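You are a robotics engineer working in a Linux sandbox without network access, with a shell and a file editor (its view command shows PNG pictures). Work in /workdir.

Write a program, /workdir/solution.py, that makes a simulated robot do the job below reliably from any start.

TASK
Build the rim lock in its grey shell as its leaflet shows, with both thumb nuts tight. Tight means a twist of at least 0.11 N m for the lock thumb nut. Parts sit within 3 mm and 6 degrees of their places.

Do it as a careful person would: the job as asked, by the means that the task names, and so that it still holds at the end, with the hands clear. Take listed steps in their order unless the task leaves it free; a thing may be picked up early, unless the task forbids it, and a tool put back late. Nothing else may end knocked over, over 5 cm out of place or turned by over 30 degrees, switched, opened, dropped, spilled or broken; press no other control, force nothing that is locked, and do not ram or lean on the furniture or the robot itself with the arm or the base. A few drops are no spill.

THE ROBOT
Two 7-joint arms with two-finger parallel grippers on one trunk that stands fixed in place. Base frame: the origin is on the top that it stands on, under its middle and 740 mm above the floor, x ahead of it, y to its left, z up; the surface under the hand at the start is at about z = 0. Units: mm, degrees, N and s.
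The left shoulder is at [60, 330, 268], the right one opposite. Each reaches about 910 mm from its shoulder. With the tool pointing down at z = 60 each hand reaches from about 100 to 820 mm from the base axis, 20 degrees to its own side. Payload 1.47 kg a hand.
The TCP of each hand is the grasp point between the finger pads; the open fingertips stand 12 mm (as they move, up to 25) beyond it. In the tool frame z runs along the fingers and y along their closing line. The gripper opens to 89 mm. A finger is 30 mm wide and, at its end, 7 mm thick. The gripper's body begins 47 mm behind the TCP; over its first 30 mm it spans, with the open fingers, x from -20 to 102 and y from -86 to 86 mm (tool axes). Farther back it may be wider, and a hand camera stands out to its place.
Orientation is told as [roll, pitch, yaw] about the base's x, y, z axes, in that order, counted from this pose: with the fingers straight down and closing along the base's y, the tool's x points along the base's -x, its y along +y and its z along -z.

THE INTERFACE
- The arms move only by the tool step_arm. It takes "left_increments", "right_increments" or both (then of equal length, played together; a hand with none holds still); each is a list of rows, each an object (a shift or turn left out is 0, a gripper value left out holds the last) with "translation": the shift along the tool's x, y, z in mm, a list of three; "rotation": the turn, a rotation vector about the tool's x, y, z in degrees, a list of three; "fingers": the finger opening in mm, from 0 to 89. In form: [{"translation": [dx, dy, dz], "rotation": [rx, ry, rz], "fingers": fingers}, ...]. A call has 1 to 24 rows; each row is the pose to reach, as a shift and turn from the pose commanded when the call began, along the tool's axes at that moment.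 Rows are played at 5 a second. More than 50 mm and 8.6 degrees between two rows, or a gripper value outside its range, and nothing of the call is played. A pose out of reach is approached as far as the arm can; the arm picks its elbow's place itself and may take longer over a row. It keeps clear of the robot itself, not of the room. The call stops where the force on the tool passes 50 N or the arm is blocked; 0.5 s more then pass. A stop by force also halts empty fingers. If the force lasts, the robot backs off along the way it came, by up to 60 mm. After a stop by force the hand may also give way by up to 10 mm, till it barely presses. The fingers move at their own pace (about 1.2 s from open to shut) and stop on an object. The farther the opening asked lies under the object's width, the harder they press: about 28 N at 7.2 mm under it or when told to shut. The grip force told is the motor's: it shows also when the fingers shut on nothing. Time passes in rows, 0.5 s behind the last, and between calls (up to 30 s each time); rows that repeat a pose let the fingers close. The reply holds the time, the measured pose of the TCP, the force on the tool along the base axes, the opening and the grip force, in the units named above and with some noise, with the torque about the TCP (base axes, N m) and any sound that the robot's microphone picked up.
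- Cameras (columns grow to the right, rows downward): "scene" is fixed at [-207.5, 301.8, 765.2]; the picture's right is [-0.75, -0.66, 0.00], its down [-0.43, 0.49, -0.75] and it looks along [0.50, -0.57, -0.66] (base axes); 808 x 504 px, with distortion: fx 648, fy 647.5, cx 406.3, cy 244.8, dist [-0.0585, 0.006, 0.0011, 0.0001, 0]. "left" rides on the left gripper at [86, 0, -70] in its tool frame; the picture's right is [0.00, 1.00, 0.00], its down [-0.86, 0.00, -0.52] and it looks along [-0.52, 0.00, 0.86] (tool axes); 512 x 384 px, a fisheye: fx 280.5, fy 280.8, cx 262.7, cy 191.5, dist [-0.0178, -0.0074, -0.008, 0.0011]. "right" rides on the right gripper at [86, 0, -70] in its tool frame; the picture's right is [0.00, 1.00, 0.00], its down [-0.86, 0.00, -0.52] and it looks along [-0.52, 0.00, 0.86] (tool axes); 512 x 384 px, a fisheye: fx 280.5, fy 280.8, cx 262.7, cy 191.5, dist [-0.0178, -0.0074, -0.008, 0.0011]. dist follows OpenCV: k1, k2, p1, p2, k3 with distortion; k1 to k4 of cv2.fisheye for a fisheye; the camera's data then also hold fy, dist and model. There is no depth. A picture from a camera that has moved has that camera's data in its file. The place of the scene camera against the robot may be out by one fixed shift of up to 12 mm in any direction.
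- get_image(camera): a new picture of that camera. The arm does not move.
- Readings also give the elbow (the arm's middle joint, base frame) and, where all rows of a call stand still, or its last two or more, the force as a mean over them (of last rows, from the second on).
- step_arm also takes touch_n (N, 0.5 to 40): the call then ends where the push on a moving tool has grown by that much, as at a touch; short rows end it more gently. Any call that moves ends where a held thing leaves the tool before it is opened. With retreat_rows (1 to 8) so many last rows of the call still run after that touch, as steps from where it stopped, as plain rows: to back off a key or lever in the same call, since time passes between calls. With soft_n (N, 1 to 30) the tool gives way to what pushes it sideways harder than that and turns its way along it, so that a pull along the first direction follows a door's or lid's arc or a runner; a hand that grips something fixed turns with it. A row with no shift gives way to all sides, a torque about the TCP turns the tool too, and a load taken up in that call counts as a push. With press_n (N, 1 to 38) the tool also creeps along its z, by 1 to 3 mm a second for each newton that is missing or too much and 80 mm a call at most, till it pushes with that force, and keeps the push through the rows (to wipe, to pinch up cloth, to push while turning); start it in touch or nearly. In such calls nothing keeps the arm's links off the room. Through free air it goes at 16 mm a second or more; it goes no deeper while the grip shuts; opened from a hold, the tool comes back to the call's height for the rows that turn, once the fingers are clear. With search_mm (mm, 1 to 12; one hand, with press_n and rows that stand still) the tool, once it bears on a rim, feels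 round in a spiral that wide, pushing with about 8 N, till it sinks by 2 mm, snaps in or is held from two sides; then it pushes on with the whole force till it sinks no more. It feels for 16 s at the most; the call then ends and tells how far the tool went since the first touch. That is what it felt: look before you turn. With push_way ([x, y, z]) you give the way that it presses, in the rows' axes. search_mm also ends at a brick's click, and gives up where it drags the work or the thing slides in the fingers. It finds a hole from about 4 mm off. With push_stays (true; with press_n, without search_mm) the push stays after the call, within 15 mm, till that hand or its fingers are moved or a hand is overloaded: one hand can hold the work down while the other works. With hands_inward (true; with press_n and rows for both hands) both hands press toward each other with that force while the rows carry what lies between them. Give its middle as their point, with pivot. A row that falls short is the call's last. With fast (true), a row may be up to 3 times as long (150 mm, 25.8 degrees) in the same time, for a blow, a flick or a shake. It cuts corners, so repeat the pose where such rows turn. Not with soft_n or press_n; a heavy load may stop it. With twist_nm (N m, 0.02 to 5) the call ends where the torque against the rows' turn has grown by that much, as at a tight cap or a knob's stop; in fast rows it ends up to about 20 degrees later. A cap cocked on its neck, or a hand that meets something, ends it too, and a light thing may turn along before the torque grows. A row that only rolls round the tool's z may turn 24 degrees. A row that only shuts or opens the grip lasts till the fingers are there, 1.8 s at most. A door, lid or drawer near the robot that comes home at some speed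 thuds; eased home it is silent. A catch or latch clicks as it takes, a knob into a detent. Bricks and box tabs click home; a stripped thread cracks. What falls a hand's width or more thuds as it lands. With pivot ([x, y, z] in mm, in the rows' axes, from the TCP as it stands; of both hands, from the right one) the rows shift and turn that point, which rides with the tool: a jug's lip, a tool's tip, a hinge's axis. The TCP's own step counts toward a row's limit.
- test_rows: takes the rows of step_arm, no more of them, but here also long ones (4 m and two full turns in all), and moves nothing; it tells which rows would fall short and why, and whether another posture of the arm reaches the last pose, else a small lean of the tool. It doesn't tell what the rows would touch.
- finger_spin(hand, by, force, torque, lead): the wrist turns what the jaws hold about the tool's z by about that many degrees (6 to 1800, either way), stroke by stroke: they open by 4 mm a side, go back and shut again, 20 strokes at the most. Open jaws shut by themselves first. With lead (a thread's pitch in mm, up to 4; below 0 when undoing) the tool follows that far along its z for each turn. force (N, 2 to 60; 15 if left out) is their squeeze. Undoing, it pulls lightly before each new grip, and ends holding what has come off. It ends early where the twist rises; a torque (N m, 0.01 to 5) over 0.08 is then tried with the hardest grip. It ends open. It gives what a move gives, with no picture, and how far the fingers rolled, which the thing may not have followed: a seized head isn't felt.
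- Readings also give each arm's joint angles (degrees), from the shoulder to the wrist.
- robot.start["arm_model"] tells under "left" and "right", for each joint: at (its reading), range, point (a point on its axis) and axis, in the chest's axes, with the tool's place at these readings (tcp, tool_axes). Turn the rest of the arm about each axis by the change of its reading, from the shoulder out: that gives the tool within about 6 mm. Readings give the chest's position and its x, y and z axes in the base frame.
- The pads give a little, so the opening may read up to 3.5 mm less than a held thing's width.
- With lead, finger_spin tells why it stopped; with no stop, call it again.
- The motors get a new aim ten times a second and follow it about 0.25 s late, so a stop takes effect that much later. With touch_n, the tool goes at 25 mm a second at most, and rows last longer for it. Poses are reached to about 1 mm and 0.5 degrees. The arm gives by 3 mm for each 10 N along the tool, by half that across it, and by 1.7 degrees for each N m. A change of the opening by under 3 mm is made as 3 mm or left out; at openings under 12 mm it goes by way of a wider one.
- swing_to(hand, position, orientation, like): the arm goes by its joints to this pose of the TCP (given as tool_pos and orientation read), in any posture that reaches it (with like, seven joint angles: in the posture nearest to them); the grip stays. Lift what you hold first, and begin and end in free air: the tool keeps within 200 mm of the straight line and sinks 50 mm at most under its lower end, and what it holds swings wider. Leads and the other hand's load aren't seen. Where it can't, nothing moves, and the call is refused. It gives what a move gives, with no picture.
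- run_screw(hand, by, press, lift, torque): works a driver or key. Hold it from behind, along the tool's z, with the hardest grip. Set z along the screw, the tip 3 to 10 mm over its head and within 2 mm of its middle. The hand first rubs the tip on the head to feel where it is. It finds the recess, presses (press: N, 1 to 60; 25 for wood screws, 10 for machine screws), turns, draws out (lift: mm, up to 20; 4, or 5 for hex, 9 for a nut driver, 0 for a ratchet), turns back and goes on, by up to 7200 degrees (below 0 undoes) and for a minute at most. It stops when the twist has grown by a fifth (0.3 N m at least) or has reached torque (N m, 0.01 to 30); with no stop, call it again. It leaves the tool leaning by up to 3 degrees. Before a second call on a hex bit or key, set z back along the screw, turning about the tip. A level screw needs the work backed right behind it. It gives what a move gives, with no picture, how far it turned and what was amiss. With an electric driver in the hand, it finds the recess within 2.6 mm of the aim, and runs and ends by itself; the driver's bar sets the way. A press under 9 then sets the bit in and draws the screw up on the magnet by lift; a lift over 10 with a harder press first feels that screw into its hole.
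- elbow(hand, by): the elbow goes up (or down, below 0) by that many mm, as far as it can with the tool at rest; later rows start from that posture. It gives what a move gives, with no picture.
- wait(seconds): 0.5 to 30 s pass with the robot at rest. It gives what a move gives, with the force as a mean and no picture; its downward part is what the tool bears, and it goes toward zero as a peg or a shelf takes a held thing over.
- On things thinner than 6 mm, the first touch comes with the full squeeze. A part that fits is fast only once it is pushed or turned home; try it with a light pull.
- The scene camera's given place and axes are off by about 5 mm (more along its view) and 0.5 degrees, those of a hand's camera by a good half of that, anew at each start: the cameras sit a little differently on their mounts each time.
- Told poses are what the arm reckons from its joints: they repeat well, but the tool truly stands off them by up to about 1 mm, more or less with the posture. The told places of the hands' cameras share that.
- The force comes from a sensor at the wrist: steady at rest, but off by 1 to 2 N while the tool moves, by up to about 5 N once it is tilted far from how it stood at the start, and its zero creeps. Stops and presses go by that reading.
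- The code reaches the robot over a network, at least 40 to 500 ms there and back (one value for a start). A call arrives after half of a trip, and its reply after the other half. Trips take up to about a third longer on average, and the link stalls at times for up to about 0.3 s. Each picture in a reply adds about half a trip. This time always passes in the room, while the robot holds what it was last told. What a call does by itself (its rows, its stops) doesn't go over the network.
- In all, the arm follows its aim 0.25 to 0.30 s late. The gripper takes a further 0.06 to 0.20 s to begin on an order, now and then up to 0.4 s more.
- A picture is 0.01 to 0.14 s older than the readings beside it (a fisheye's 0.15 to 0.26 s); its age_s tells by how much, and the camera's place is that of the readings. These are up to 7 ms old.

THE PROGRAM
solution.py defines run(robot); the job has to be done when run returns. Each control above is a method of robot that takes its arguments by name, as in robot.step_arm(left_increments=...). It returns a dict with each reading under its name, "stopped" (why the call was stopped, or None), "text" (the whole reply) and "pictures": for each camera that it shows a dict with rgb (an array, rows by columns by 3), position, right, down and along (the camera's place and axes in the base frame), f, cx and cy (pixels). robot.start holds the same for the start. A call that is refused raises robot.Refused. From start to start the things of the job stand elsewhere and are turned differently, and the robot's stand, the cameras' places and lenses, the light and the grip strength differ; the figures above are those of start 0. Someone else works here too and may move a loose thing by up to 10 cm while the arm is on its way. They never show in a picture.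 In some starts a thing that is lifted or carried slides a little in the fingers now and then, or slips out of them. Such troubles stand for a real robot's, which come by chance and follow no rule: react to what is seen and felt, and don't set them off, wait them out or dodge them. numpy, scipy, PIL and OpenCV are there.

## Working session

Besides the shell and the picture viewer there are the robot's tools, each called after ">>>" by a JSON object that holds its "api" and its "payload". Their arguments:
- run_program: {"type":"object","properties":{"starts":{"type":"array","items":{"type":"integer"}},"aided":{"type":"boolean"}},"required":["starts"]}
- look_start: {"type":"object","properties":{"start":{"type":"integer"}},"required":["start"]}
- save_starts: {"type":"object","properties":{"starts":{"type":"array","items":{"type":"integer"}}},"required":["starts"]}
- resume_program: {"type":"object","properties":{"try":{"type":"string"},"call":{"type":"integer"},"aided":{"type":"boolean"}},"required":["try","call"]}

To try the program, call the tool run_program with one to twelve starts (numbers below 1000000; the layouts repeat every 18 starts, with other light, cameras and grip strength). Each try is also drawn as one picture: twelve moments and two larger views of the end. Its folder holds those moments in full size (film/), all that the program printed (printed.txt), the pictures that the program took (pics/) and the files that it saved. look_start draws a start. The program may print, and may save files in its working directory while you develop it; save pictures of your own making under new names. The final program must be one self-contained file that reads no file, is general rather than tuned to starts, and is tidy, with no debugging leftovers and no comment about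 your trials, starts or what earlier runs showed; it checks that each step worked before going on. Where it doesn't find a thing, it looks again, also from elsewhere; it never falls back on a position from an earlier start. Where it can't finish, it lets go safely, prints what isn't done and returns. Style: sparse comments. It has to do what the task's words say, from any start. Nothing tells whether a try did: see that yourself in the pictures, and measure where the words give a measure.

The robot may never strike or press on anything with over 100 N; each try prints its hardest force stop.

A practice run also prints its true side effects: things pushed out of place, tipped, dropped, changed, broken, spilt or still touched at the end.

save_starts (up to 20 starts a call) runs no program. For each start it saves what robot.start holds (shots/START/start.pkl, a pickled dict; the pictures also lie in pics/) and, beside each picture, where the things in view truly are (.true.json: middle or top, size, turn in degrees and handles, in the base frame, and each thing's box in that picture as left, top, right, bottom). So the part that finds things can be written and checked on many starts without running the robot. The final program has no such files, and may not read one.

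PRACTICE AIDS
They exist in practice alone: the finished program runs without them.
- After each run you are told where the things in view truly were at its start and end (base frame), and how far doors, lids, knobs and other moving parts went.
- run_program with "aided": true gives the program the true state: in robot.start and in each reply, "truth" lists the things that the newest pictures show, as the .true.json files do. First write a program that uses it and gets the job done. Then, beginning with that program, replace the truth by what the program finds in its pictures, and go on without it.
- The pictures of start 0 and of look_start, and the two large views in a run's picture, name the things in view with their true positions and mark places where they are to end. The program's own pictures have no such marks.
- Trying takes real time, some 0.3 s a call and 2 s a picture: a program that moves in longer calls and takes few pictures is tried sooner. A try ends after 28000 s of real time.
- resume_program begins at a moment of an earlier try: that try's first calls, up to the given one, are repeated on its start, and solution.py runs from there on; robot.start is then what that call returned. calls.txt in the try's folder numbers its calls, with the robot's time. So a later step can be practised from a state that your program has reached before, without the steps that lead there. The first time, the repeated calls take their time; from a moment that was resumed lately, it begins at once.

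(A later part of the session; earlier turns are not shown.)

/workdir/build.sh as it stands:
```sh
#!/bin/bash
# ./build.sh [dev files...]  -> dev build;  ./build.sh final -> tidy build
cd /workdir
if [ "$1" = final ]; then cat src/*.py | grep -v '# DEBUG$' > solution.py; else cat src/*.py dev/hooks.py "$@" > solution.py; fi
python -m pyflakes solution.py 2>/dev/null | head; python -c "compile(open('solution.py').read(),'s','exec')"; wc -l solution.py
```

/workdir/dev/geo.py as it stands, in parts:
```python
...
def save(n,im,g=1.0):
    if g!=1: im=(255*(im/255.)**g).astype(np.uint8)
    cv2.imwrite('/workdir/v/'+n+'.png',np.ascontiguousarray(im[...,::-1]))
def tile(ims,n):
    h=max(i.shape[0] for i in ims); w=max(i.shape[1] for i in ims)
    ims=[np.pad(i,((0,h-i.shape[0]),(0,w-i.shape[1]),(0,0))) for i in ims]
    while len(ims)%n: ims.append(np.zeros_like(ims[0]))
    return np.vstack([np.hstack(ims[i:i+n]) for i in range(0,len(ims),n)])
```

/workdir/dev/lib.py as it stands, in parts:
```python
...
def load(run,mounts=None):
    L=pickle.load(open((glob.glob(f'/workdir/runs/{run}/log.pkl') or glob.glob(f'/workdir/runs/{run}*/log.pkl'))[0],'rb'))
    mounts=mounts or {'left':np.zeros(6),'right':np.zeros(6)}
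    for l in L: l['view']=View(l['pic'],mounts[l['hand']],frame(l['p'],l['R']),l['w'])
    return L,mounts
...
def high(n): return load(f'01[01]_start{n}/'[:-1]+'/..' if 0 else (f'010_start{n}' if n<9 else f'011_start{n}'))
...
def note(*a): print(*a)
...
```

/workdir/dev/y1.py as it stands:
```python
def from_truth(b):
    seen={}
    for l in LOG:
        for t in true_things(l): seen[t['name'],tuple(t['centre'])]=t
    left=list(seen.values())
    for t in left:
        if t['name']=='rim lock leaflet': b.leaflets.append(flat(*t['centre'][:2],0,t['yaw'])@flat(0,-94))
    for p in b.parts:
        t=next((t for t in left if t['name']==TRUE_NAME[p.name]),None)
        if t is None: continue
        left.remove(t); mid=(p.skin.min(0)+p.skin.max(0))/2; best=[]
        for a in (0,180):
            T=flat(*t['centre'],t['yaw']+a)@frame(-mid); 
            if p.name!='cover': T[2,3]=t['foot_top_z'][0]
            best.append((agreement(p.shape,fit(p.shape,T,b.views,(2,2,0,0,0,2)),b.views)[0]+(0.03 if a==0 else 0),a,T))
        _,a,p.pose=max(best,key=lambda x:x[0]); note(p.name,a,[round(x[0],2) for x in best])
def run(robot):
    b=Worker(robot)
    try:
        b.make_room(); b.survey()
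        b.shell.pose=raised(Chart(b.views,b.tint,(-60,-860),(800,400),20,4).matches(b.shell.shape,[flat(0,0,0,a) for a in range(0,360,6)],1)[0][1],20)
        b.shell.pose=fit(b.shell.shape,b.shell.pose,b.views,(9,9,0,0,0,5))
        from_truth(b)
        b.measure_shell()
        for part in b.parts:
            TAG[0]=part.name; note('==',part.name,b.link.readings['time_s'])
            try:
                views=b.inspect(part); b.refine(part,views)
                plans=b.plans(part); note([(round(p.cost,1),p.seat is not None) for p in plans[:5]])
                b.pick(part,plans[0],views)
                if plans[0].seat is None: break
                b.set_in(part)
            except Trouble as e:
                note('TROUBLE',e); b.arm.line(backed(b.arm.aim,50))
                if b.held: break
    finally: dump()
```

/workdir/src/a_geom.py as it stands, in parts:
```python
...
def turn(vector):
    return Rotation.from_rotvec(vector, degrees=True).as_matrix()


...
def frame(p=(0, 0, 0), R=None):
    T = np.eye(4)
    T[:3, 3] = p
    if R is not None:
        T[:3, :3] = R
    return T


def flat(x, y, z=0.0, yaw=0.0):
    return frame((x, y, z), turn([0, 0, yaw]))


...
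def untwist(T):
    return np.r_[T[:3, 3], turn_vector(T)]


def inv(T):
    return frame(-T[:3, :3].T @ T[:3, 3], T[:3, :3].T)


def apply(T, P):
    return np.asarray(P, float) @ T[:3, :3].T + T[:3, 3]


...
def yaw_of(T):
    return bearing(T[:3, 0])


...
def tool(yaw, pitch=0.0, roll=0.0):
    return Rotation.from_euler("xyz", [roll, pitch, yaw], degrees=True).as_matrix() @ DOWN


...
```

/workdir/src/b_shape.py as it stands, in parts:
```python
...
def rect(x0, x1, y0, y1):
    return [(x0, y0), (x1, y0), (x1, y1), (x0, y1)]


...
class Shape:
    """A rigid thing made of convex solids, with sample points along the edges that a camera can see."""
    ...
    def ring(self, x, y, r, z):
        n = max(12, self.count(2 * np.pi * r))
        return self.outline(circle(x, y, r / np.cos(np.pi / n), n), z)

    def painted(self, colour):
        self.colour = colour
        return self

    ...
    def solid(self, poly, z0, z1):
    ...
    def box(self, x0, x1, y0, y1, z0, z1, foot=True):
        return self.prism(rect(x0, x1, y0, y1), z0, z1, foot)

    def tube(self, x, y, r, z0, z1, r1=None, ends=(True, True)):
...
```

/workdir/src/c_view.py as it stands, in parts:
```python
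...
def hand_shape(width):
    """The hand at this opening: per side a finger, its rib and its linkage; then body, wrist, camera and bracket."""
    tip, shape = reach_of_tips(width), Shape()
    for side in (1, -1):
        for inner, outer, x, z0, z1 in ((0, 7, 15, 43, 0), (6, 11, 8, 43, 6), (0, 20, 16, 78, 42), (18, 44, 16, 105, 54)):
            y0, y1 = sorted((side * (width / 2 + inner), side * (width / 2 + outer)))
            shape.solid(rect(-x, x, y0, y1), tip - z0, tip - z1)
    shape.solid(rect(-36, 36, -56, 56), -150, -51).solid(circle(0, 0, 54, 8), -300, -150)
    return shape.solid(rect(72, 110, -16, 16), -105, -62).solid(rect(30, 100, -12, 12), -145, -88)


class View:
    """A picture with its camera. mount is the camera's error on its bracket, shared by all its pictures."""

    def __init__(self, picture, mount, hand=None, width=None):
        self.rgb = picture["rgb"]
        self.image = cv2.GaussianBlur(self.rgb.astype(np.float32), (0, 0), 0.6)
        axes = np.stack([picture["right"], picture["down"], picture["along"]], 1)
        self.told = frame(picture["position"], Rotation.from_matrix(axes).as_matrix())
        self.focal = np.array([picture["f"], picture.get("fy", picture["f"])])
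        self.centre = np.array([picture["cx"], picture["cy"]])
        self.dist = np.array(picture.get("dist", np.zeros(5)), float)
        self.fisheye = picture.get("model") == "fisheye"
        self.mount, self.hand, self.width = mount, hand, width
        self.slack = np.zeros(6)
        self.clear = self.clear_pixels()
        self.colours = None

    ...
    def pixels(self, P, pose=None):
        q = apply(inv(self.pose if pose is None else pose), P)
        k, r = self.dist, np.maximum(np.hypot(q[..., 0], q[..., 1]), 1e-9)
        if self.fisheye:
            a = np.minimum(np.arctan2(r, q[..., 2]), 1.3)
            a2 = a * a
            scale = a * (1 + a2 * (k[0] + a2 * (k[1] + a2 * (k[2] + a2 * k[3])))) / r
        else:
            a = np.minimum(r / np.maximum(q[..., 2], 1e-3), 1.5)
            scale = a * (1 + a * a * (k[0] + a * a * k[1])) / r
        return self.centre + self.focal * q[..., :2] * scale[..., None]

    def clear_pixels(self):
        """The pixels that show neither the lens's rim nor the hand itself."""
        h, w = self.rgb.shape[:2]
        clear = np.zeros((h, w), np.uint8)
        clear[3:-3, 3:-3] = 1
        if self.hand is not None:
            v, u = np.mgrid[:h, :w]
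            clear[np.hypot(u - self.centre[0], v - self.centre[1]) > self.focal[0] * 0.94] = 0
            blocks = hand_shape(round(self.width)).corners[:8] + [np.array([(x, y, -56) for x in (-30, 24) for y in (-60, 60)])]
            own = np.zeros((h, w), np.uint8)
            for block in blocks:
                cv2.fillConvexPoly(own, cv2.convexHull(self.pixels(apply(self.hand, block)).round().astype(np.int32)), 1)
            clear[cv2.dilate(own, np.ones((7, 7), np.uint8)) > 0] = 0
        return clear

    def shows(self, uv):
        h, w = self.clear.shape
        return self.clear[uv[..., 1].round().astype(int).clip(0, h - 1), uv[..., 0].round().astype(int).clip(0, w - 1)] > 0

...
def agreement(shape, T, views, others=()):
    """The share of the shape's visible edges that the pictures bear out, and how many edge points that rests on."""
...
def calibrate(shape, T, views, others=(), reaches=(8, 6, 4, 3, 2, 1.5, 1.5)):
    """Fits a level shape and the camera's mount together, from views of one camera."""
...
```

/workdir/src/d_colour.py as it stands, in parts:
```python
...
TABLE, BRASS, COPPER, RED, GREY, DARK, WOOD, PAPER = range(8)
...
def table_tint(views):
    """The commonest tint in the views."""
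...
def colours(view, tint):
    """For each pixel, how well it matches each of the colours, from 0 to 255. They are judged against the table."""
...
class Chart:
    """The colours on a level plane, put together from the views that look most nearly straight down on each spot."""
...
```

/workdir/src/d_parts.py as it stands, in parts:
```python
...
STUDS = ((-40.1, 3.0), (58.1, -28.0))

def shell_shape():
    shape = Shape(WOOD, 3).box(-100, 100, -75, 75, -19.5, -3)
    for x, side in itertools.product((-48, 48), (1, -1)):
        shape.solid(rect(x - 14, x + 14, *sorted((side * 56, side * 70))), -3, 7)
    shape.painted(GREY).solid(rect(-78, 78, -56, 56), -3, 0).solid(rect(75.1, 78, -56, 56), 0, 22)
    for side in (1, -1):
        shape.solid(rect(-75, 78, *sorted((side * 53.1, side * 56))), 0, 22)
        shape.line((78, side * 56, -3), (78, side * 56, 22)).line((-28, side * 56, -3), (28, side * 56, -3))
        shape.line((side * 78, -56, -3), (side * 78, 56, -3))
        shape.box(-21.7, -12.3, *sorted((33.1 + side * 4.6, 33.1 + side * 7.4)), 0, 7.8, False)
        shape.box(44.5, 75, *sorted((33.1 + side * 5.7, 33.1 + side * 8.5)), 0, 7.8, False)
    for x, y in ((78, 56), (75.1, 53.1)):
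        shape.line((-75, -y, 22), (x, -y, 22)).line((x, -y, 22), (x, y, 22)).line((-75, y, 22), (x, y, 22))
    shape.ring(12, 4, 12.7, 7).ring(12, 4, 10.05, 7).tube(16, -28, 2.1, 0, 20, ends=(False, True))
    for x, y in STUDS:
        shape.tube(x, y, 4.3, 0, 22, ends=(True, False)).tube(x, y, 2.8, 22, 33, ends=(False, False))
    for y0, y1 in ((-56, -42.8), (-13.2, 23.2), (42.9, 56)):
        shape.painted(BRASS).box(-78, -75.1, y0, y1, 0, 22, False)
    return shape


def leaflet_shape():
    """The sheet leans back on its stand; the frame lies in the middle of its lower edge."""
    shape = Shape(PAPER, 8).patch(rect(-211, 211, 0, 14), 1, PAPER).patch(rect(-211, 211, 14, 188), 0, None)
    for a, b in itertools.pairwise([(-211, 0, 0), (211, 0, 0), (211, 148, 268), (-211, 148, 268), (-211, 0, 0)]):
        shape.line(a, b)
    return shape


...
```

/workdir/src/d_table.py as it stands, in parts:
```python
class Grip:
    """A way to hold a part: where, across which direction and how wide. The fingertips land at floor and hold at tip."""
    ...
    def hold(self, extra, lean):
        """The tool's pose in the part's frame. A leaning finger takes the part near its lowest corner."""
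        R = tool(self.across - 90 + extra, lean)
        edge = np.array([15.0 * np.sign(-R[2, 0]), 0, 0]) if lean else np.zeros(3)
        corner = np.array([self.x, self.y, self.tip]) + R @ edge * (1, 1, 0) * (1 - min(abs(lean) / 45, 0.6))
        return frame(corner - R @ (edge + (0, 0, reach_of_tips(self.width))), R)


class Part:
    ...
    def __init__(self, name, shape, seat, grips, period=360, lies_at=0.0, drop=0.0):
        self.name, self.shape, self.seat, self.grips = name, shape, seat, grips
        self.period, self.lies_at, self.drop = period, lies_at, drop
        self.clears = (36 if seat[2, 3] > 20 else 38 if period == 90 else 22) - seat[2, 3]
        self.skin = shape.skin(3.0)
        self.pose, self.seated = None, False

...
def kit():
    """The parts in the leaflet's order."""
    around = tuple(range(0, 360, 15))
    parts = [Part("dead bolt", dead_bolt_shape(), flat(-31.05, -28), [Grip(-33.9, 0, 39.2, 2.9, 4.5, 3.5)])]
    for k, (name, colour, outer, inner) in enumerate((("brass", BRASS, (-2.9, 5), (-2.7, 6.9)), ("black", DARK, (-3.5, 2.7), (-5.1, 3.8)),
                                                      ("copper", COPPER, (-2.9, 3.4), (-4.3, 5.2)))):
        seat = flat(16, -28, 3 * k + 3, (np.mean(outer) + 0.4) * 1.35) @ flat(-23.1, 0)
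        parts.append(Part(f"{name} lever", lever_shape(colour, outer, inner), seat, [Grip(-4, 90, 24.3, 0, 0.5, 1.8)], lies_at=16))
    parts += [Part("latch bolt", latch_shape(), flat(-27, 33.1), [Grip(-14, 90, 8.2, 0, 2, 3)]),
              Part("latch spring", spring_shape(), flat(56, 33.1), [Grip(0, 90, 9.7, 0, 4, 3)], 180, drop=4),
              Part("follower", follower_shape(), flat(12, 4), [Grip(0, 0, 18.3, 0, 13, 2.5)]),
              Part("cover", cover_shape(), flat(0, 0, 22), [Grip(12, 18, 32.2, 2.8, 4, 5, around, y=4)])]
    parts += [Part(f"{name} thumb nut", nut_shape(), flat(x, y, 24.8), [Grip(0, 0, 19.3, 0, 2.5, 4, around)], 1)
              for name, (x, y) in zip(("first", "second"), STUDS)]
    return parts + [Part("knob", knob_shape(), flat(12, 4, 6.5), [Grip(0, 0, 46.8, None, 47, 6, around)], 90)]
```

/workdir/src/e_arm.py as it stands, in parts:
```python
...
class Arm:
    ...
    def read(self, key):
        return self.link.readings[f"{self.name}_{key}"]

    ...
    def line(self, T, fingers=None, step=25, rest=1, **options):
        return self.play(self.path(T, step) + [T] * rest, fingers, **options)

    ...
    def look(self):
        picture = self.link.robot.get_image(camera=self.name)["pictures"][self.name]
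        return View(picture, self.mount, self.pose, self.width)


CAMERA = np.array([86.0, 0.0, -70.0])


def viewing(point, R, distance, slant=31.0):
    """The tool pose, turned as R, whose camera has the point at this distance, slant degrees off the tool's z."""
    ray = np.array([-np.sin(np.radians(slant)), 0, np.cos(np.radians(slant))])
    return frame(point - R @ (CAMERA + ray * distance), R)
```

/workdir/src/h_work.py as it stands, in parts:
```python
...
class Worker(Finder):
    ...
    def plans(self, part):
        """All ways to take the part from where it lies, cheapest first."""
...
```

```bash
cd /workdir
python - <<'E'
p='/workdir/src/d_parts.py'; s=open(p).read()
a=s.index('def shell_shape'); b=s.index('def leaflet_shape')
s=s[:a]+'''def shell_shape():
    shape = Shape(WOOD, 3).box(-100, 100, -75, 75, -21.5, -5)
    for x, side in itertools.product((-48, 48), (1, -1)):
        shape.solid(rect(x - 14, x + 14, *sorted((side * 56, side * 70))), -5, 5)
    shape.painted(GREY).solid(rect(-78, 78, -56, 56), -5, 0).solid(rect(75.1, 78, -56, 56), 0, 20)
    for side in (1, -1):
        shape.solid(rect(-75, 78, *sorted((side * 53.1, side * 56))), 0, 20)
        shape.line((78, side * 56, -5), (78, side * 56, 20)).line((-28, side * 56, -5), (28, side * 56, -5))
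        shape.line((side * 78, -56, -5), (side * 78, 56, -5))
        shape.box(-21.7, -12.3, *sorted((33.1 + side * 4.6, 33.1 + side * 7.4)), 0, 5.5, False)
        shape.box(44.5, 75, *sorted((33.1 + side * 5.7, 33.1 + side * 8.5)), 0, 5.5, False)
    for x, y in ((78, 56), (75.1, 53.1)):
        shape.line((-75, -y, 20), (x, -y, 20)).line((x, -y, 20), (x, y, 20)).line((-75, y, 20), (x, y, 20))
    shape.ring(12, 4, 12.7, 5).ring(12, 4, 10.05, 5).tube(16, -28, 2.1, 0, 18, ends=(False, True))
    for x, y in STUDS:
        shape.tube(x, y, 4.3, 0, 20, ends=(True, False)).tube(x, y, 2.8, 20, 31, ends=(False, False))
    for y0, y1 in ((-56, -42.8), (-13.2, 23.2), (42.9, 56)):
        shape.painted(BRASS).box(-78, -75.1, y0, y1, -2, 20, False)
    return shape


'''+s[b:]
open(p,'w').write(s)
p='/workdir/src/c_view.py'; s=open(p).read()
s=s.replace("((0, 7, 15, 43, 0), (6, 11, 8, 43, 6),","((0, 7, 14.3, 43, 0), (6, 14.4, 12, 43, 7.8),")
open(p,'w').write(s)
p='/workdir/src/d_table.py'; s=open(p).read()
s=s.replace("self.clears = (36 if seat[2, 3] > 20 else 38 if period == 90 else 22) - seat[2, 3]","self.clears = (33 if seat[2, 3] > 18 else 36 if period == 90 else 20) - seat[2, 3]")
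s=s.replace("Grip(-33.9, 0, 39.2, 2.9, 4.5, 3.5)","Grip(-33.9, 0, 39.2, None, 9.8, 3.5)")
s=s.replace("[Grip(-4, 90, 24.3, 0, 0.5, 1.8)], lies_at=16)","[Grip(-1, 90, 24.3, 0, 0.3, 3)], lies_at=16, drop=9 - 3 * k)")
s=s.replace("Grip(-14, 90, 8.2, 0, 2, 3)","Grip(-13, 90, 8.2, 0, 2, 1.9)").replace("[Grip(0, 90, 9.7, 0, 4, 3)], 180, drop=4)","[Grip(0, 90, 9.7, 0, 4, 1.5)], 180, drop=1.5)")
s=s.replace("Grip(0, 0, 18.3, 0, 13, 2.5)","Grip(0, 0, 18.3, 0, 12, 2.5)").replace("flat(0, 0, 22)","flat(0, 0, 20)").replace("flat(x, y, 24.8)","flat(x, y, 22.8)").replace("flat(12, 4, 6.5)","flat(12, 4, 4.5)")
s=s.replace("15.0 * np.sign","14.0 * np.sign")
open(p,'w').write(s)
p='/workdir/dev/y1.py'; s=open(p).read()
s=s.replace("1)[0][1],20)","1)[0][1],22)").replace("note(p.name,a,[round(x[0],2) for x in best])","").replace("note([(round(p.cost,1),p.seat is not None) for p in plans[:5]])","")
open(p,'w').write(s)
E
./build.sh dev/y1.py
```

```text
1191 solution.py
```

>>> {"api": "run_program", "payload": {"starts": [0], "aided": true}}

```text
start 0: the program ran to its end; ended at 827 s after 567 calls; force stops 0; side effects: none; picture: runs/014_start0/film.png
truly, at the start (base frame, mm): dead bolt middle [433.0, -25.0, 9.0], turned 108.0 degrees; brass lock lever middle [311.0, -31.0, 18.0], turned -94.0 degrees; black lock lever middle [267.0, -28.0, 18.0], turned -93.0 degrees; copper lock lever middle [215.0, -30.0, 18.0], turned -90.0 degrees; latch bolt middle [383.0, 102.0, 9.0], turned -177.0 degrees; lock follower middle [146.0, -34.0, 10.0], turned 1.0 degrees; latch spring middle [240.0, -199.0, 5.0], turned -176.0 degrees; lock cover middle [264.0, -562.0, 15.0], turned 2.0 degrees; door knob middle [178.0, -286.0, 38.0], turned -8.0 degrees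; lock thumb nut middle [235.0, -358.0, 7.0], turned -152.0 degrees; lock thumb nut middle [242.0, -303.0, 7.0], turned -34.0 degrees; rim lock leaflet middle [616.0, -192.0, 133.0], turned -90.0 degrees; brass cover plate middle [390.0, 315.0, 20.0], turned -90.0 degrees
truly, at the end (base frame, mm): dead bolt middle [322.0, -219.0, 31.0], turned -90.0 degrees; brass lock lever middle [322.0, -242.0, 27.0], turned -88.0 degrees; black lock lever middle [323.0, -243.0, 30.0], turned -91.0 degrees; copper lock lever middle [322.0, -243.0, 41.0], turned 91.0 degrees; latch bolt middle [379.0, -226.0, 31.0], turned -90.0 degrees; latch spring middle [383.0, -306.0, 27.0], turned -89.0 degrees; lock cover middle [350.0, -250.0, 51.0], turned -90.0 degrees; door knob middle [354.0, -262.0, 64.0], turned -4.0 degrees; lock thumb nut middle [353.0, -210.0, 55.0], turned 133.0 degrees; lock thumb nut middle [322.0, -308.0, 55.0], turned -113.0 degrees; rim lock leaflet middle [616.0, -192.0, 133.0], turned -90.0 degrees; black dimmer knob middle [225.0, 390.0, 17.0], turned -90.0 degrees
 -34.0 0.0 (0.64, 258.0)
pick second thumb nut [#92 true [242.0, -303.0, 7.0] yaw -34.0 tilt 0 | est [ 241.4 -302.4    6.7] -34.0] cost 3.1 lean 12.0
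  floor 0.79
  width 18.7 [ 0.91 -0.31 -0.6 ]
  in hand [ 0.65  0.51 -0.    0.1   0.35  0.01] (0.73, 43.0)
  shell [ 0.27 -0.15  0.    0.    0.   -0.05] (0.79, 100.0)
  in hand [ 0.    0.21 -0.01  0.06  0.12  0.  ] (0.7, 44.0)
  shell [ 0.35 -0.22  0.    0.    0.   -0.05] (0.83, 59.0)
  in hand [-0.19  0.28 -0.01  0.03 -0.05  0.02] (0.71, 45.0)
  shell [ 0.59 -0.98  0.    0.    0.    0.03] (0.83, 56.0)
  down True [-0.76 -0.35 -6.42 -0.01 -0.48  0.03] [ 1.4 -0.3 -0.1]
time_s: 764.8
left_tool_pos: [293.3, 563.2, 420.0]
left_orientation: [-0.1, -0.2, -134.9]
left_ft_force: [-0.3, -0.4, 0.2]
left_mean force: [-0.22, -0.36, 0.15]
left_ft_torque: [0.08, -0.04, 0.0]
left_gripper_width: 88.9
left_gripper_force: 0.1
left_joint angles: [-41.4, -25.4, -2.5, 109.6, -1.2, 96.0, 1.4]
left_elbow: [0.0, 280.0, 554.8]
right_tool_pos: [328.8, -307.0, 87.3]
right_orientation: [5.4, -10.6, 151.4]
right_ft_force: [1.2, -0.1, -0.6]
right_mean force: [1.12, -0.13, -0.41]
right_ft_torque: [0.04, 0.16, -0.01]
right_gripper_width: 28.9
right_gripper_force: 0.0
right_joint angles: [0.3, -15.5, 4.0, 157.0, 2.8, 50.4, 30.1]
right_elbow: [31.9, -326.1, 564.1]
chest position: [0.2, 0.1, 267.9]
chest axes: [[1.0, 0.0, 0.0], [0.0, 1.0, 0.0], [0.0, 0.0, 1.0]]
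fingers rolled: 784.0
strokes: 7
stopped: it turns too hard, or the strokes slip, at about 0.06 N m
  set [-2.14 -0.47  0.    0.    0.   -0.01] (0.5, 12.0) [#97 true [322.0, -308.0, 55.0] yaw -113.0 tilt 0 | est [ 319.4 -307.    51.2] -45.2]
== knob 768.1
  refined knob [ 178.27 -284.21   -0.15] -9.88 0.0 (0.52, 358.0)
  refined knob [ 178.12 -284.93   -0.28] -10.9 0.0 (0.54, 584.0)
pick knob [#100 true [178.0, -286.0, 38.0] yaw -8.0 tilt 0 | est [ 178.1 -284.9   37.2] -10.9] cost 5.71 lean 22.0
  width 45.5 [ 0.98 -0.02 -0.4 ]
  in hand [-0.04 -0.26 -0.06 -0.42  0.43  0.31] (0.58, 161.0)
  shell [-1.62  4.72  0.    0.    0.   -2.1 ] (0.25, 146.0)
  in hand [ 0.06 -0.14 -0.04 -0.02  0.21  0.01] (0.65, 162.0)
  shell [0.02 0.4  0.   0.   0.   0.05] (0.03, 29.0)
  in hand [-0.14 -0.1  -0.04  0.04 -1.69 -0.17] (0.67, 158.0)
  shell [-0.   -0.69  0.    0.    0.   -0.1 ] (0.0, 0.0)
  down True [-10.4    0.64 -27.69   0.21   0.34  -0.1 ] [ 1.8 -1.8 -2.5]
  set [-0.24 -2.35  0.    0.    0.   -0.04] (0.4, 33.0) [#105 true [354.0, -262.0, 64.0] yaw -4.0 tilt 1 | est [ 355.6 -261.7   47.3] -2.6]
```

```bash
cd /workdir; grep -v '^left_\|^right_\|^chest\|refined' runs/014_start0/printed.txt | cut -c1-170 | head -130
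```

```text
calibrated 11 [-0.17  1.52  1.67 -0.35 -0.37 -0.15] [ 350.61 -248.94   21.67] -89.91 (0.71, 8726.0)
== dead bolt 50.6
pick dead bolt [#22 true [433.0, -25.0, 9.0] yaw 108.0 tilt 0 | est [433.2 -24.2   7.8] 107.7] cost 2.81 lean 0.0
  width 38.7 [-0.03  0.01  0.38]
  in hand [-0.43  0.52 -0.01 -0.15 -1.86  0.11] (0.84, 171.0)
  shell [-0.58 -0.62  0.    0.    0.    0.08] (0.71, 601.0)
  in hand [0.04 0.14 0.03 0.16 0.08 0.13] (0.81, 173.0)
  shell [0.21 0.06 0.   0.   0.   0.02] (0.67, 620.0)
  in hand [ 0.02  0.2   0.06 -0.17  0.04 -0.11] (0.8, 173.0)
  shell [-0.22  0.15  0.    0.    0.   -0.04] (0.7, 623.0)
  down True [ 0.04  0.19 -0.81  0.05  0.05 -0.14] [ 0.1 -0.3 -1.8]
  set [-0.24  0.29  0.    0.    0.    0.17] (0.67, 253.0) [#27 true [322.0, -219.0, 31.0] yaw -90.0 tilt 0 | est [ 322.4 -217.5   29.9] -89.7]
== brass lever 113.6
pick brass lever [#30 true [311.0, -31.0, 18.0] yaw -94.0 tilt 0 | est [311.2 -29.7  18. ] -93.3] cost 1.82 lean 0.0
  floor -0.1
  width 23.9 [ 0.32 -0.17 -0.29]
  in hand [-0.08  1.18  0.03 -0.08 -0.08  0.03] (0.72, 103.0)
  shell [ 0.16  0.53  0.    0.    0.   -0.11] (0.69, 537.0)
  in hand [-0.05  0.17  0.03  0.02  0.13 -0.14] (0.75, 102.0)
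  shell [-0.    0.06  0.    0.    0.   -0.  ] (0.7, 490.0)
  down True [ 0.52  0.45 -9.22 -0.17  0.05 -0.14] [ 0.2 -0.4  0.3]
  set [-0.07 -0.11  0.    0.    0.    0.13] (0.71, 142.0) [#34 true [322.0, -242.0, 27.0] yaw -88.0 tilt 0 | est [ 321.9 -241.4   26.2] -87.9]
== black lever 162.9
pick black lever [#37 true [267.0, -28.0, 18.0] yaw -93.0 tilt 0 | est [266.6 -26.9  16.8] -92.5] cost 1.71 lean 0.0
  floor 0.88
  width 23.9 [ 0.44 -0.14 -0.4 ]
  in hand [ 0.99  0.01  0.03 -0.05  0.23 -0.23] (0.6, 99.0)
  shell [0.03 0.13 0.   0.   0.   0.08] (0.7, 557.0)
  in hand [-0.13  0.08  0.02  0.01 -0.36  0.19] (0.61, 98.0)
  shell [ 0.21 -0.07  0.    0.    0.   -0.06] (0.69, 498.0)
  in hand [ 0.12 -0.25  0.04  0.01  0.2   0.  ] (0.61, 98.0)
  shell [-0.19 -0.17  0.    0.    0.    0.01] (0.67, 506.0)
  down True [-0.31  0.53 -6.44  0.18  0.07  0.14] [ 0.3 -0.2  0.1]
  set [ 0.15 -0.37  0.    0.    0.    1.95] (0.47, 138.0) [#42 true [323.0, -243.0, 30.0] yaw -91.0 tilt 0 | est [ 322.3 -241.6   29.2] -88.0]
== copper lever 220.3
pick copper lever [#45 true [215.0, -30.0, 18.0] yaw -90.0 tilt 0 | est [215.4 -29.7  17.5] 89.6] cost 2.26 lean 0.0
  floor 0.33
  width 23.9 [ 0.34  0.14 -0.18]
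  in hand [-0.77  0.31  0.02  0.01  0.27  0.06] (0.47, 101.0)
  shell [ 0.51 -1.56  0.    0.    0.    0.06] (0.78, 553.0)
  in hand [-0.04 -0.05  0.    0.02 -0.09 -0.1 ] (0.43, 101.0)
  shell [-0.04 -0.08  0.    0.    0.   -0.01] (0.79, 474.0)
  in hand [ 0.03 -0.   -0.   -0.01  0.12  0.01] (0.43, 101.0)
  shell [-0.05  0.19  0.    0.    0.   -0.06] (0.79, 479.0)
  down True [ 0.1  -0.02 -9.51  0.03  0.1   0.03] [ 0.5 -0.5 -0.1]
  set [ 1.01 -0.76  0.    0.    0.    0.26] (0.34, 140.0) [#50 true [322.0, -243.0, 41.0] yaw 91.0 tilt 1 | est [ 320.1 -242.9   32.2] -88.8]
== latch bolt 279.6
pick latch bolt [#53 true [383.0, 102.0, 9.0] yaw -177.0 tilt 0 | est [381.6 103.4   6. ] -177.0] cost 1.97 lean 0.0
  floor 2.18
  width 8.1 [ 0.42  0.07 -0.31]
  in hand [ 1.4   0.78  0.01  0.11 -0.02  0.27] (0.63, 83.0)
  shell [0.03 1.2  0.   0.   0.   0.01] (0.79, 489.0)
  in hand [ 0.17  0.41 -0.02  0.1  -0.09 -0.16] (0.66, 99.0)
  shell [-0.14  0.33  0.    0.    0.   -0.01] (0.76, 441.0)
  in hand [ 0.66 -0.59 -0.02 -0.23  2.92 -0.15] (0.71, 74.0)
  shell [ 0.12 -0.44  0.    0.    0.   -0.01] (0.75, 448.0)
  down True [ 0.25  0.3  -2.28  0.21  0.31  0.37] [ 1.  -0.6  0.2]
  set [ 0.56 -0.14  0.    0.    0.   -0.19] (0.76, 211.0) [#58 true [379.0, -223.0, 31.0] yaw -90.0 tilt 0 | est [ 379.2 -222.3   29.7] -90.1]
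== latch spring 342.1
pick latch spring [#61 true [240.0, -199.0, 5.0] yaw -176.0 tilt 0 | est [ 240.2 -198.7    5.3] -176.6] cost 2.01 lean 0.0
  floor 0.04
  width 9.9 [ 0.75 -0.2  -0.57]
  in hand [ 0.93  0.42  0.02 -0.04  0.82  0.23] (0.64, 31.0)
  shell [-0.42  0.43  0.    0.    0.    0.01] (0.79, 477.0)
  in hand [0.35 0.06 0.01 0.   0.32 0.03] (0.71, 33.0)
  shell [ 0.14 -0.11  0.    0.    0.   -0.02] (0.78, 413.0)
  in hand [-0.54  0.06 -0.   -0.    0.03  0.03] (0.74, 31.0)
  shell [ 0.2  -0.01  0.    0.    0.   -0.02] (0.73, 404.0)
  down True [-0.21 -0.28 -2.31 -0.35  0.07  0.02] [ 0.7 -0.7  0. ]
  set [ 0.07 -0.01  0.    0.    0.    0.51] (0.68, 75.0) [#66 true [383.0, -306.0, 27.0] yaw -89.0 tilt 0 | est [ 383.7 -304.9   26.5] -89.5]
== follower 402.9
pick follower [#69 true [146.0, -34.0, 10.0] yaw 1.0 tilt 0 | est [146.2 -32.6  10. ] 1.6] cost 0.51 lean 0.0
  floor 0.18
  width 17.9 [ 1.19 -0.37 -0.57]
  in hand [-0.58  0.05  0.    0.03  0.41 -0.23] (0.76, 64.0)
  shell [ 0.73 -0.63  0.    0.    0.    0.05] (0.75, 741.0)
  in hand [-0.15 -0.24  0.    0.02  0.17 -0.42] (0.76, 66.0)
  shell [-0.15 -0.27  0.    0.    0.   -0.02] (0.75, 706.0)
  in hand [ 0.48  0.08  0.01  0.04 -0.04 -0.29] (0.77, 64.0)
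  shell [0.12 0.48 0.   0.   0.   0.01] (0.76, 705.0)
  down True [ 0.4  -0.05 -1.   -0.1   0.03  0.15] [ 1.2 -0.4 -0.7]
  set [-0.01 -1.01  0.    0.    0.   -1.56] (0.74, 86.0) [#74 true [360.0, -262.0, 32.0] yaw -91.0 tilt 0 | est [ 359.7 -261.8   31.5] -91.5]
== cover 463.0
pick cover [#77 true [264.0, -562.0, 15.0] yaw 2.0 tilt 7 | est [ 264.7 -560.6   15.4] 2.4] cost 3.35 lean 0.0
  floor 0.27
  width 32.0 [ 0.8  -0.38 -0.81]
  in hand [ 0.1  -0.61 -0.02 -0.11 -0.32 -0.01] (0.62, 196.0)
  shell [-0.32 -0.11  0.    0.    0.    0.04] (0.66, 347.0)
  in hand [ 0.25 -0.03 -0.01  0.11 -0.1  -0.03] (0.66, 195.0)
  shell [ 0.22 -0.14  0.    0.    0.   -0.01] (0.66, 318.0)
  in hand [-0.22 -0.26  0.02  0.03  0.09  0.02] (0.67, 196.0)
  shell [-0.08 -0.16  0.    0.    0.   -0.01] (0.65, 315.0)
  down True [ 0.79  0.6  -1.42  0.15 -0.31  0.19] [ 1.1 -0.5 -3.4]
  set [ 0.85 -0.21  0.    0.    0.   -0.43] (0.58, 245.0) [#82 true [350.0, -251.0, 51.0] yaw -90.0 tilt 1 | est [ 349.6 -250.3   49.7] -90.3]
== first thumb nut 529.5
pick first thumb nut [#85 true [235.0, -358.0, 7.0] yaw -152.0 tilt 0 | est [ 235.7 -357.1    6.9] -152.0] cost 3.2 lean 12.0
  floor 0.66
  width 17.7 [ 1.16 -0.41 -0.83]
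  in hand [ 0.3   0.11  0.   -0.01  0.59  0.01] (0.69, 41.0)
  shell [ 0.2   0.44  0.    0.    0.   -0.01] (0.67, 336.0)
  in hand [-0.1  -0.35 -0.01 -0.02 -0.22 -0.03] (0.73, 42.0)
  shell [-0.3   0.05  0.    0.    0.    0.01] (0.66, 321.0)
  down True [-0.63  0.27 -6.18 -0.05 -0.23 -0.14] [ 0.9 -0.3 -0.4]
time_s: 644.7
fingers rolled: 793.0
strokes: 7
stopped: it turns too hard, or the strokes slip, at about 0.05 N m
  set [ 2.76 -2.05  0.    0.    0.    0.  ] (0.65, 86.0) [#89 true [353.0, -210.0, 55.0] yaw 133.0 tilt 0 | est [ 349.8 -209.7   51.5] -134.9]
== second thumb nut 649.0
pick second thumb nut [#92 true [242.0, -303.0, 7.0] yaw -34.0 tilt 0 | est [ 241.4 -302.4    6.7] -34.0] cost 3.1 lean 12.0
  floor 0.79
  width 18.7 [ 0.91 -0.31 -0.6 ]
  in hand [ 0.65  0.51 -0.    0.1   0.35  0.01] (0.73, 43.0)
  shell [ 0.27 -0.15  0.    0.    0.   -0.05] (0.79, 100.0)
  in hand [ 0.    0.21 -0.01  0.06  0.12  0.  ] (0.7, 44.0)
  shell [ 0.35 -0.22  0.    0.    0.   -0.05] (0.83, 59.0)
  in hand [-0.19  0.28 -0.01  0.03 -0.05  0.02] (0.71, 45.0)
  shell [ 0.59 -0.98  0.    0.    0.    0.03] (0.83, 56.0)
  down True [-0.76 -0.35 -6.42 -0.01 -0.48  0.03] [ 1.4 -0.3 -0.1]
time_s: 764.8
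fingers rolled: 784.0
strokes: 7
stopped: it turns too hard, or the strokes slip, at about 0.06 N m
  set [-2.14 -0.47  0.    0.    0.   -0.01] (0.5, 12.0) [#97 true [322.0, -308.0, 55.0] yaw -113.0 tilt 0 | est [ 319.4 -307.    51.2] -45.2]
== knob 768.1
pick knob [#100 true [178.0, -286.0, 38.0] yaw -8.0 tilt 0 | est [ 178.1 -284.9   37.2] -10.9] cost 5.71 lean 22.0
  width 45.5 [ 0.98 -0.02 -0.4 ]
  in hand [-0.04 -0.26 -0.06 -0.42  0.43  0.31] (0.58, 161.0)
  shell [-1.62  4.72  0.    0.    0.   -2.1 ] (0.25, 146.0)
  in hand [ 0.06 -0.14 -0.04 -0.02  0.21  0.01] (0.65, 162.0)
```

View /workdir/runs/014_start0/film.png

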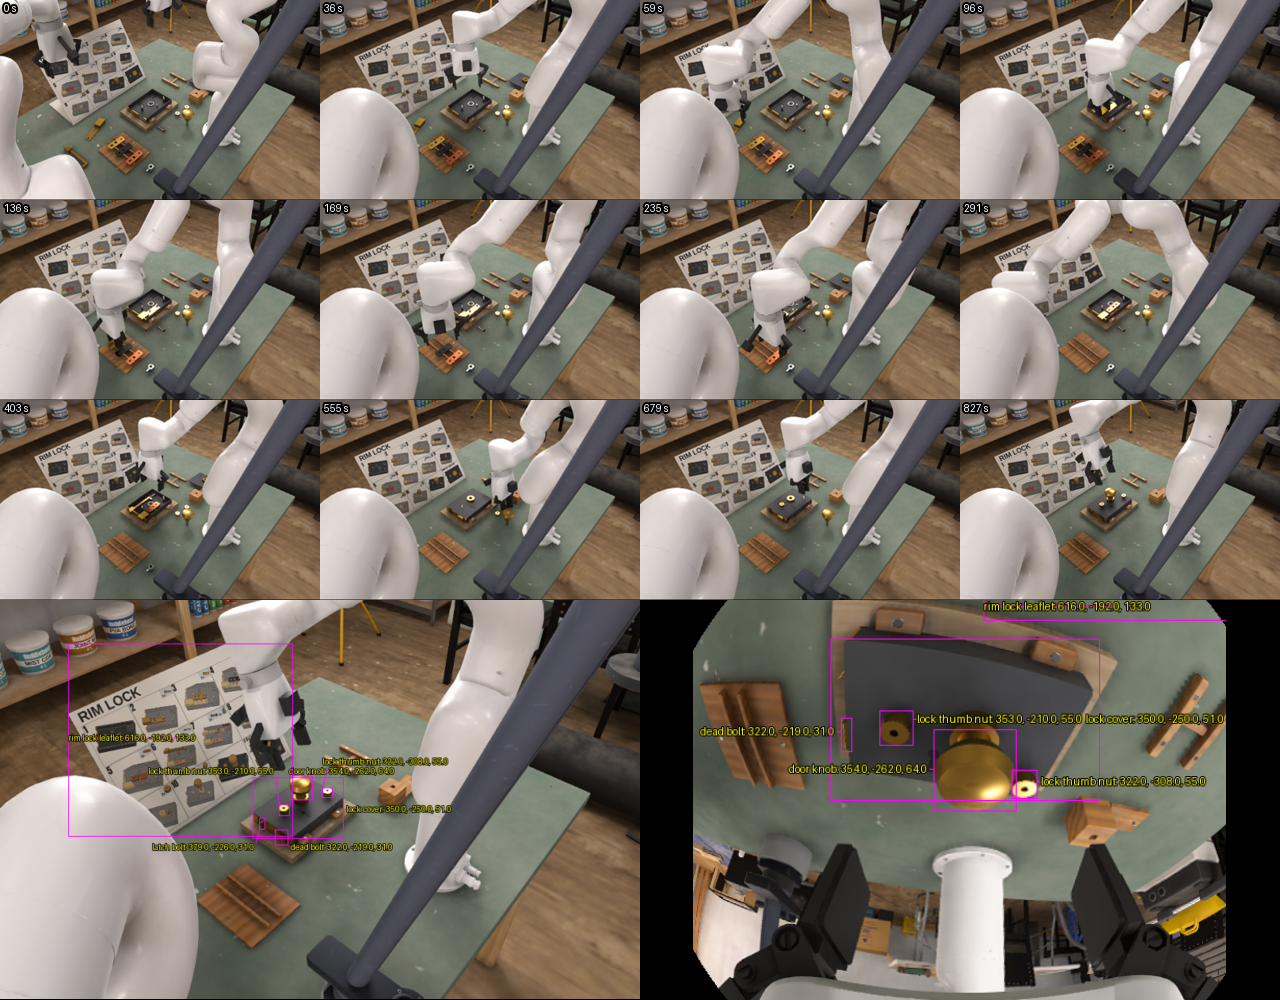

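```bash
cd /workdir
cd dev; python - <<'E'
from lib import *
L,m=load('014_start0')
print(L[20]['pic']['position'],L[20]['pic']['right'],L[20]['p'],{k:v for k,v in L[20]['pic'].items() if k in('age_s','f','fy')})
N=frame(CAMERA,np.array([[0,1,0],[-.857,0,-.515],[-.515,0,.857]]).T)
D=np.array([untwist(inv(N)@inv(l['view'].hand)@l['view'].told) for l in L]); print(D.mean(0),D.std(0))
D=np.array([(inv(l['view'].hand)@l['view'].told)[:3] for l in L]); print(np.round(D.mean(0),4).tolist())
for n in (3,9):
    L,_=high(n); D=np.array([(inv(l['view'].hand)@l['view'].told)[:3] for l in L]); print(np.round(D.mean(0),4).tolist())
E
cat > t3.py <<'E'
from lib import *
ims=[]
for n in map(int,sys.argv[1:]):
    L,_=high(n); V=[l['view'] for l in L]; tint=table_tint(V)
    C=Chart(V,tint,(-60,-860),(900,640),2,4)
    im=np.dstack([C.colours[...,PAPER],C.bare,~C.seen*0.5]); ims.append(cv2.resize((255*im).astype(np.uint8)[::-1],None,fx=1.2,fy=1.2))
save('a',tile(ims,4))
E
python t3.py 0 5 7 14
```

```text
[386.4  32.5 162.3] [ 0.77  0.63 -0.  ] [441.6 -35.5  92.2] {'f': 280.5, 'fy': 280.8, 'age_s': 0.211}
[-0.39 -0.41 -0.23 -0.15  0.02 -0.01] [0.65 0.64 0.42 0.04 0.05 0.04]
[[0.0003, -0.8558, -0.5173, 86.4692], [1.0, 0.0001, 0.0004, -0.3877], [-0.0003, -0.5173, 0.8558, -69.9916]]
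[[0.0005, -0.8562, -0.5166, 86.8905], [1.0, 0.0006, 0.0001, 0.1287], [0.0002, -0.5166, 0.8562, -69.6361]]
[[0.0001, -0.8562, -0.5166, 85.7402], [1.0, 0.0003, -0.0003, 0.2218], [0.0004, -0.5166, 0.8562, -70.2249]]
```

```bash
cd /workdir/dev; python - <<'E'
from lib import *
L,m=load('014_start0')
print(repr(list(L[20]['pic']['right'])),list(L[20]['pic']['position']))
for i in list(range(8,36)): l=L[i]; print(i,(inv(l['view'].hand)@l['view'].told)[:3,3],end=' | ')
s=pickle.load(open('/workdir/shots/0/start.pkl','rb')); print(); print(s['pictures']['right']['position'],s['right_tool_pos'])
E
```

```text
[np.float64(0.7741), np.float64(0.6331), np.float64(-0.0013)] [np.float64(386.4), np.float64(32.5), np.float64(162.3)]
8 [ 85.37  -1.21 -70.32] | 9 [ 85.43  -0.   -70.05] | 10 [ 85.5   -0.16 -70.38] | 11 [ 85.36  -0.9  -69.45] | 12 [ 86.63  -0.91 -70.45] | 13 [ 86.39  -0.95 -69.58] | 14 [ 86.59  -1.41 -70.77] | 15 [ 86.53  -1.28 -69.4 ] | 16 [ 87.19  -0.56 -69.8 ] | 17 [ 87.42   0.25 -70.3 ] | 18 [ 87.27  -0.04 -69.95] | 19 [ 87.39   0.5  -69.27] | 20 [ 87.58   0.08 -70.1 ] | 21 [ 85.42  -0.64 -69.9 ] | 22 [ 86.42  -1.08 -69.8 ] | 23 [ 86.32   1.19 -70.05] | 24 [ 86.29   1.06 -70.21] | 25 [ 86.08   1.08 -69.74] | 26 [ 86.33   1.24 -69.83] | 27 [ 86.21   0.84 -69.88] | 28 [ 86.63   0.58 -69.95] | 29 [ 85.29  -0.54 -69.95] | 30 [ 87.45  -0.08 -70.3 ] | 31 [ 87.34   0.04 -69.9 ] | 32 [ 87.2    0.06 -69.7 ] | 33 [ 87.1    0.05 -70.1 ] | 34 [ 87.39  -0.   -70.1 ] | 35 [ 86.64   0.64 -69.75] | 
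[ 342.1 -401.1  403.3] [428.4, -402.3, 333.4]
```

View /workdir/v/a.png

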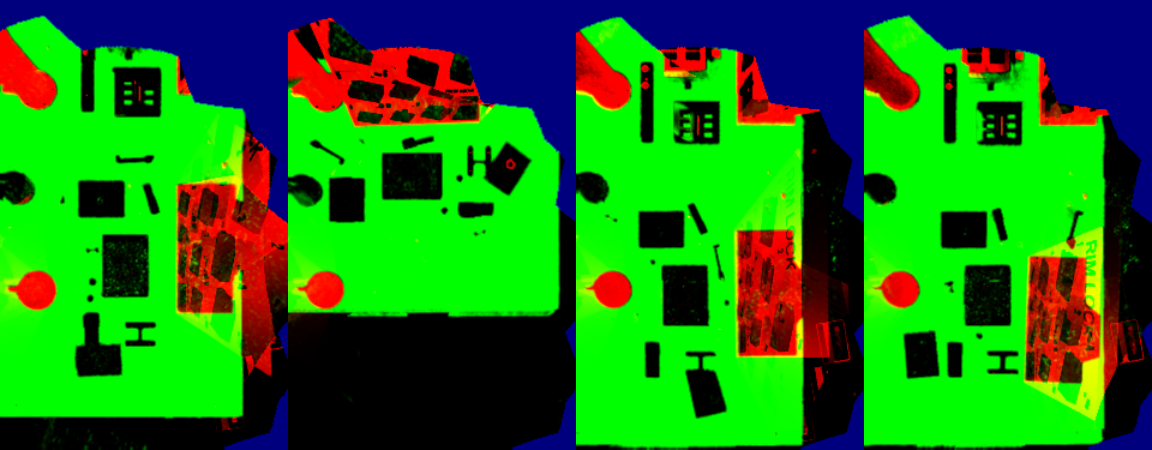

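```bash
cd /workdir; python - <<'E'
p='/workdir/src/c_view.py'; s=open(p).read()
a=s.index('class View:'); b=s.index('        self.focal =')
s=s[:a]+'''CAMERA = frame((86, 0, -70), turn([0, -31.1, 0]) @ turn([0, 0, 90]))


class View:
    """A picture from a hand's camera. mount is the camera's error on its bracket, shared by all its pictures."""

    def __init__(self, picture, mount, hand, width):
        self.rgb = picture["rgb"]
        self.image = cv2.GaussianBlur(self.rgb.astype(np.float32), (0, 0), 0.6)
        self.told = hand @ CAMERA
'''+s[b:]
s=s.replace('''        self.dist = np.array(picture.get("dist", np.zeros(5)), float)
        self.fisheye = picture.get("model") == "fisheye"
''','''        self.dist = np.array(picture["dist"], float)
''').replace('picture.get("fy", picture["f"])','picture["fy"]')
a=s.index('        if self.fisheye:'); b=s.index('        return self.centre + self.focal')
s=s[:a]+'''        a = np.minimum(np.arctan2(r, q[..., 2]), 1.3)
        a2 = a * a
        scale = a * (1 + a2 * (k[0] + a2 * (k[1] + a2 * (k[2] + a2 * k[3])))) / r
'''+s[b:]
a=s.index('        clear = np.zeros((h, w), np.uint8)'); b=s.index('    def shows')
s=s[:a]+'''        v, u = np.mgrid[:h, :w]
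        hidden = (np.hypot(u - self.centre[0], v - self.centre[1]) > self.focal[0] * 0.95).astype(np.uint8)
        hidden[[0, -1]] = hidden[:, [0, -1]] = 1
        for block in hand_shape(round(self.width)).corners[:8] + [np.array([(x, y, -56) for x in (-30, 24) for y in (-60, 60)])]:
            cv2.fillConvexPoly(hidden, cv2.convexHull(self.pixels(apply(self.hand, block)).round().astype(np.int32)), 1)
        return 1 - cv2.dilate(hidden, np.ones((5, 5), np.uint8))

'''+s[b:]
open(p,'w').write(s)
p='/workdir/src/e_arm.py'; s=open(p).read()
s=s.replace('''CAMERA = np.array([86.0, 0.0, -70.0])


''','').replace("(CAMERA + ray * distance)","(CAMERA[:3, 3] + ray * distance)")
open(p,'w').write(s)
E
cd dev; python - <<'E'
from lib import *
print(CAMERA)
for run in ('012_start0','014_start0'):
    L,m=load(run); V=[l['view'] for l in L[9:20]]; S=shell_shape(); T=flat(350.5,-249,22,-90)
    for k in range(3):
        t=time.time(); T=calibrate(S,T,V) if k==0 else calibrate(S,T,V,reaches=(2,1.5,1.5)); print(m['right'],T[:3,3],yaw_of(T),agreement(S,T,V),np.std([v.slack for v in V],0),round(time.time()-t,1))
for n in range(18):
    s=pickle.load(open(f'/workdir/shots/{n}/start.pkl','rb')); p=s['pictures']['right']; r,pi,y=s['right_orientation']; H=frame(s['right_tool_pos'],tool(y,pi,r))
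    C=frame(p['position'],Rotation.from_matrix(np.stack([p['right'],p['down'],p['along']],1)).as_matrix())
    if n<8: print(untwist(inv(H@CAMERA)@C),p['f'],p['cx'],p['dist'])
E
```

```text
[[  0.    -0.86  -0.52  86.  ]
 [  1.     0.     0.     0.  ]
 [  0.    -0.52   0.86 -70.  ]
 [  0.     0.     0.     1.  ]]
[-0.87  1.52  1.23 -0.46 -0.33 -0.05] [ 350.05 -249.81   22.25] -90.03936884429876 (np.float64(0.7718265882787041), 8691) [0.16 0.09 0.16 0.01 0.01 0.03] 0.8
[-0.87  1.52  1.23 -0.46 -0.33 -0.05] [ 350.05 -249.81   22.25] -90.03779826542116 (np.float64(0.7720607048059763), 8691) [0.16 0.09 0.16 0.01 0.01 0.03] 0.4
[-0.86  1.53  1.23 -0.46 -0.33 -0.05] [ 350.05 -249.81   22.25] -90.03908270117961 (np.float64(0.7717911001940891), 8691) [0.16 0.09 0.16 0.01 0.01 0.03] 0.4
[-1.03  1.29  1.69 -0.41 -0.34 -0.1 ] [ 350.03 -249.76   21.6 ] -89.97749611590612 (np.float64(0.7728657896089075), 8735) [0.07 0.12 0.14 0.01 0.01 0.01] 0.8
[-1.03  1.28  1.69 -0.41 -0.34 -0.1 ] [ 350.03 -249.77   21.59] -89.97680160721121 (np.float64(0.7724937739932108), 8735) [0.07 0.12 0.15 0.01 0.01 0.01] 0.4
[-1.03  1.28  1.69 -0.41 -0.34 -0.1 ] [ 350.03 -249.76   21.59] -89.97963406524566 (np.float64(0.7727679507351864), 8735) [0.07 0.12 0.15 0.01 0.01 0.01] 0.4
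[ 1.2  -0.31 -0.07 -0.03  0.01 -0.01] 280.5 262.7 [-0.02 -0.01 -0.01  0.  ]
[ 0.91 -0.71 -0.61 -0.06  0.02  0.02] 280.5 262.7 [-0.02 -0.01 -0.01  0.  ]
[ 1.2  -0.27  0.01 -0.08  0.06  0.02] 280.5 262.7 [-0.02 -0.01 -0.01  0.  ]
[ 0.2   0.86  0.52 -0.07 -0.01 -0.04] 280.5 262.7 [-0.02 -0.01 -0.01  0.  ]
[-1.06 -0.78 -0.24 -0.13 -0.11 -0.02] 280.5 262.7 [-0.02 -0.01 -0.01  0.  ]
[ 0.35  1.01  0.84  0.02  0.07 -0.02] 280.5 262.7 [-0.02 -0.01 -0.01  0.  ]
[-0.08 -1.32 -0.91 -0.17  0.02  0.1 ] 280.5 262.7 [-0.02 -0.01 -0.01  0.  ]
[-0.88  0.51  0.31 -0.02  0.03  0.04] 280.5 262.7 [-0.02 -0.01 -0.01  0.  ]
```

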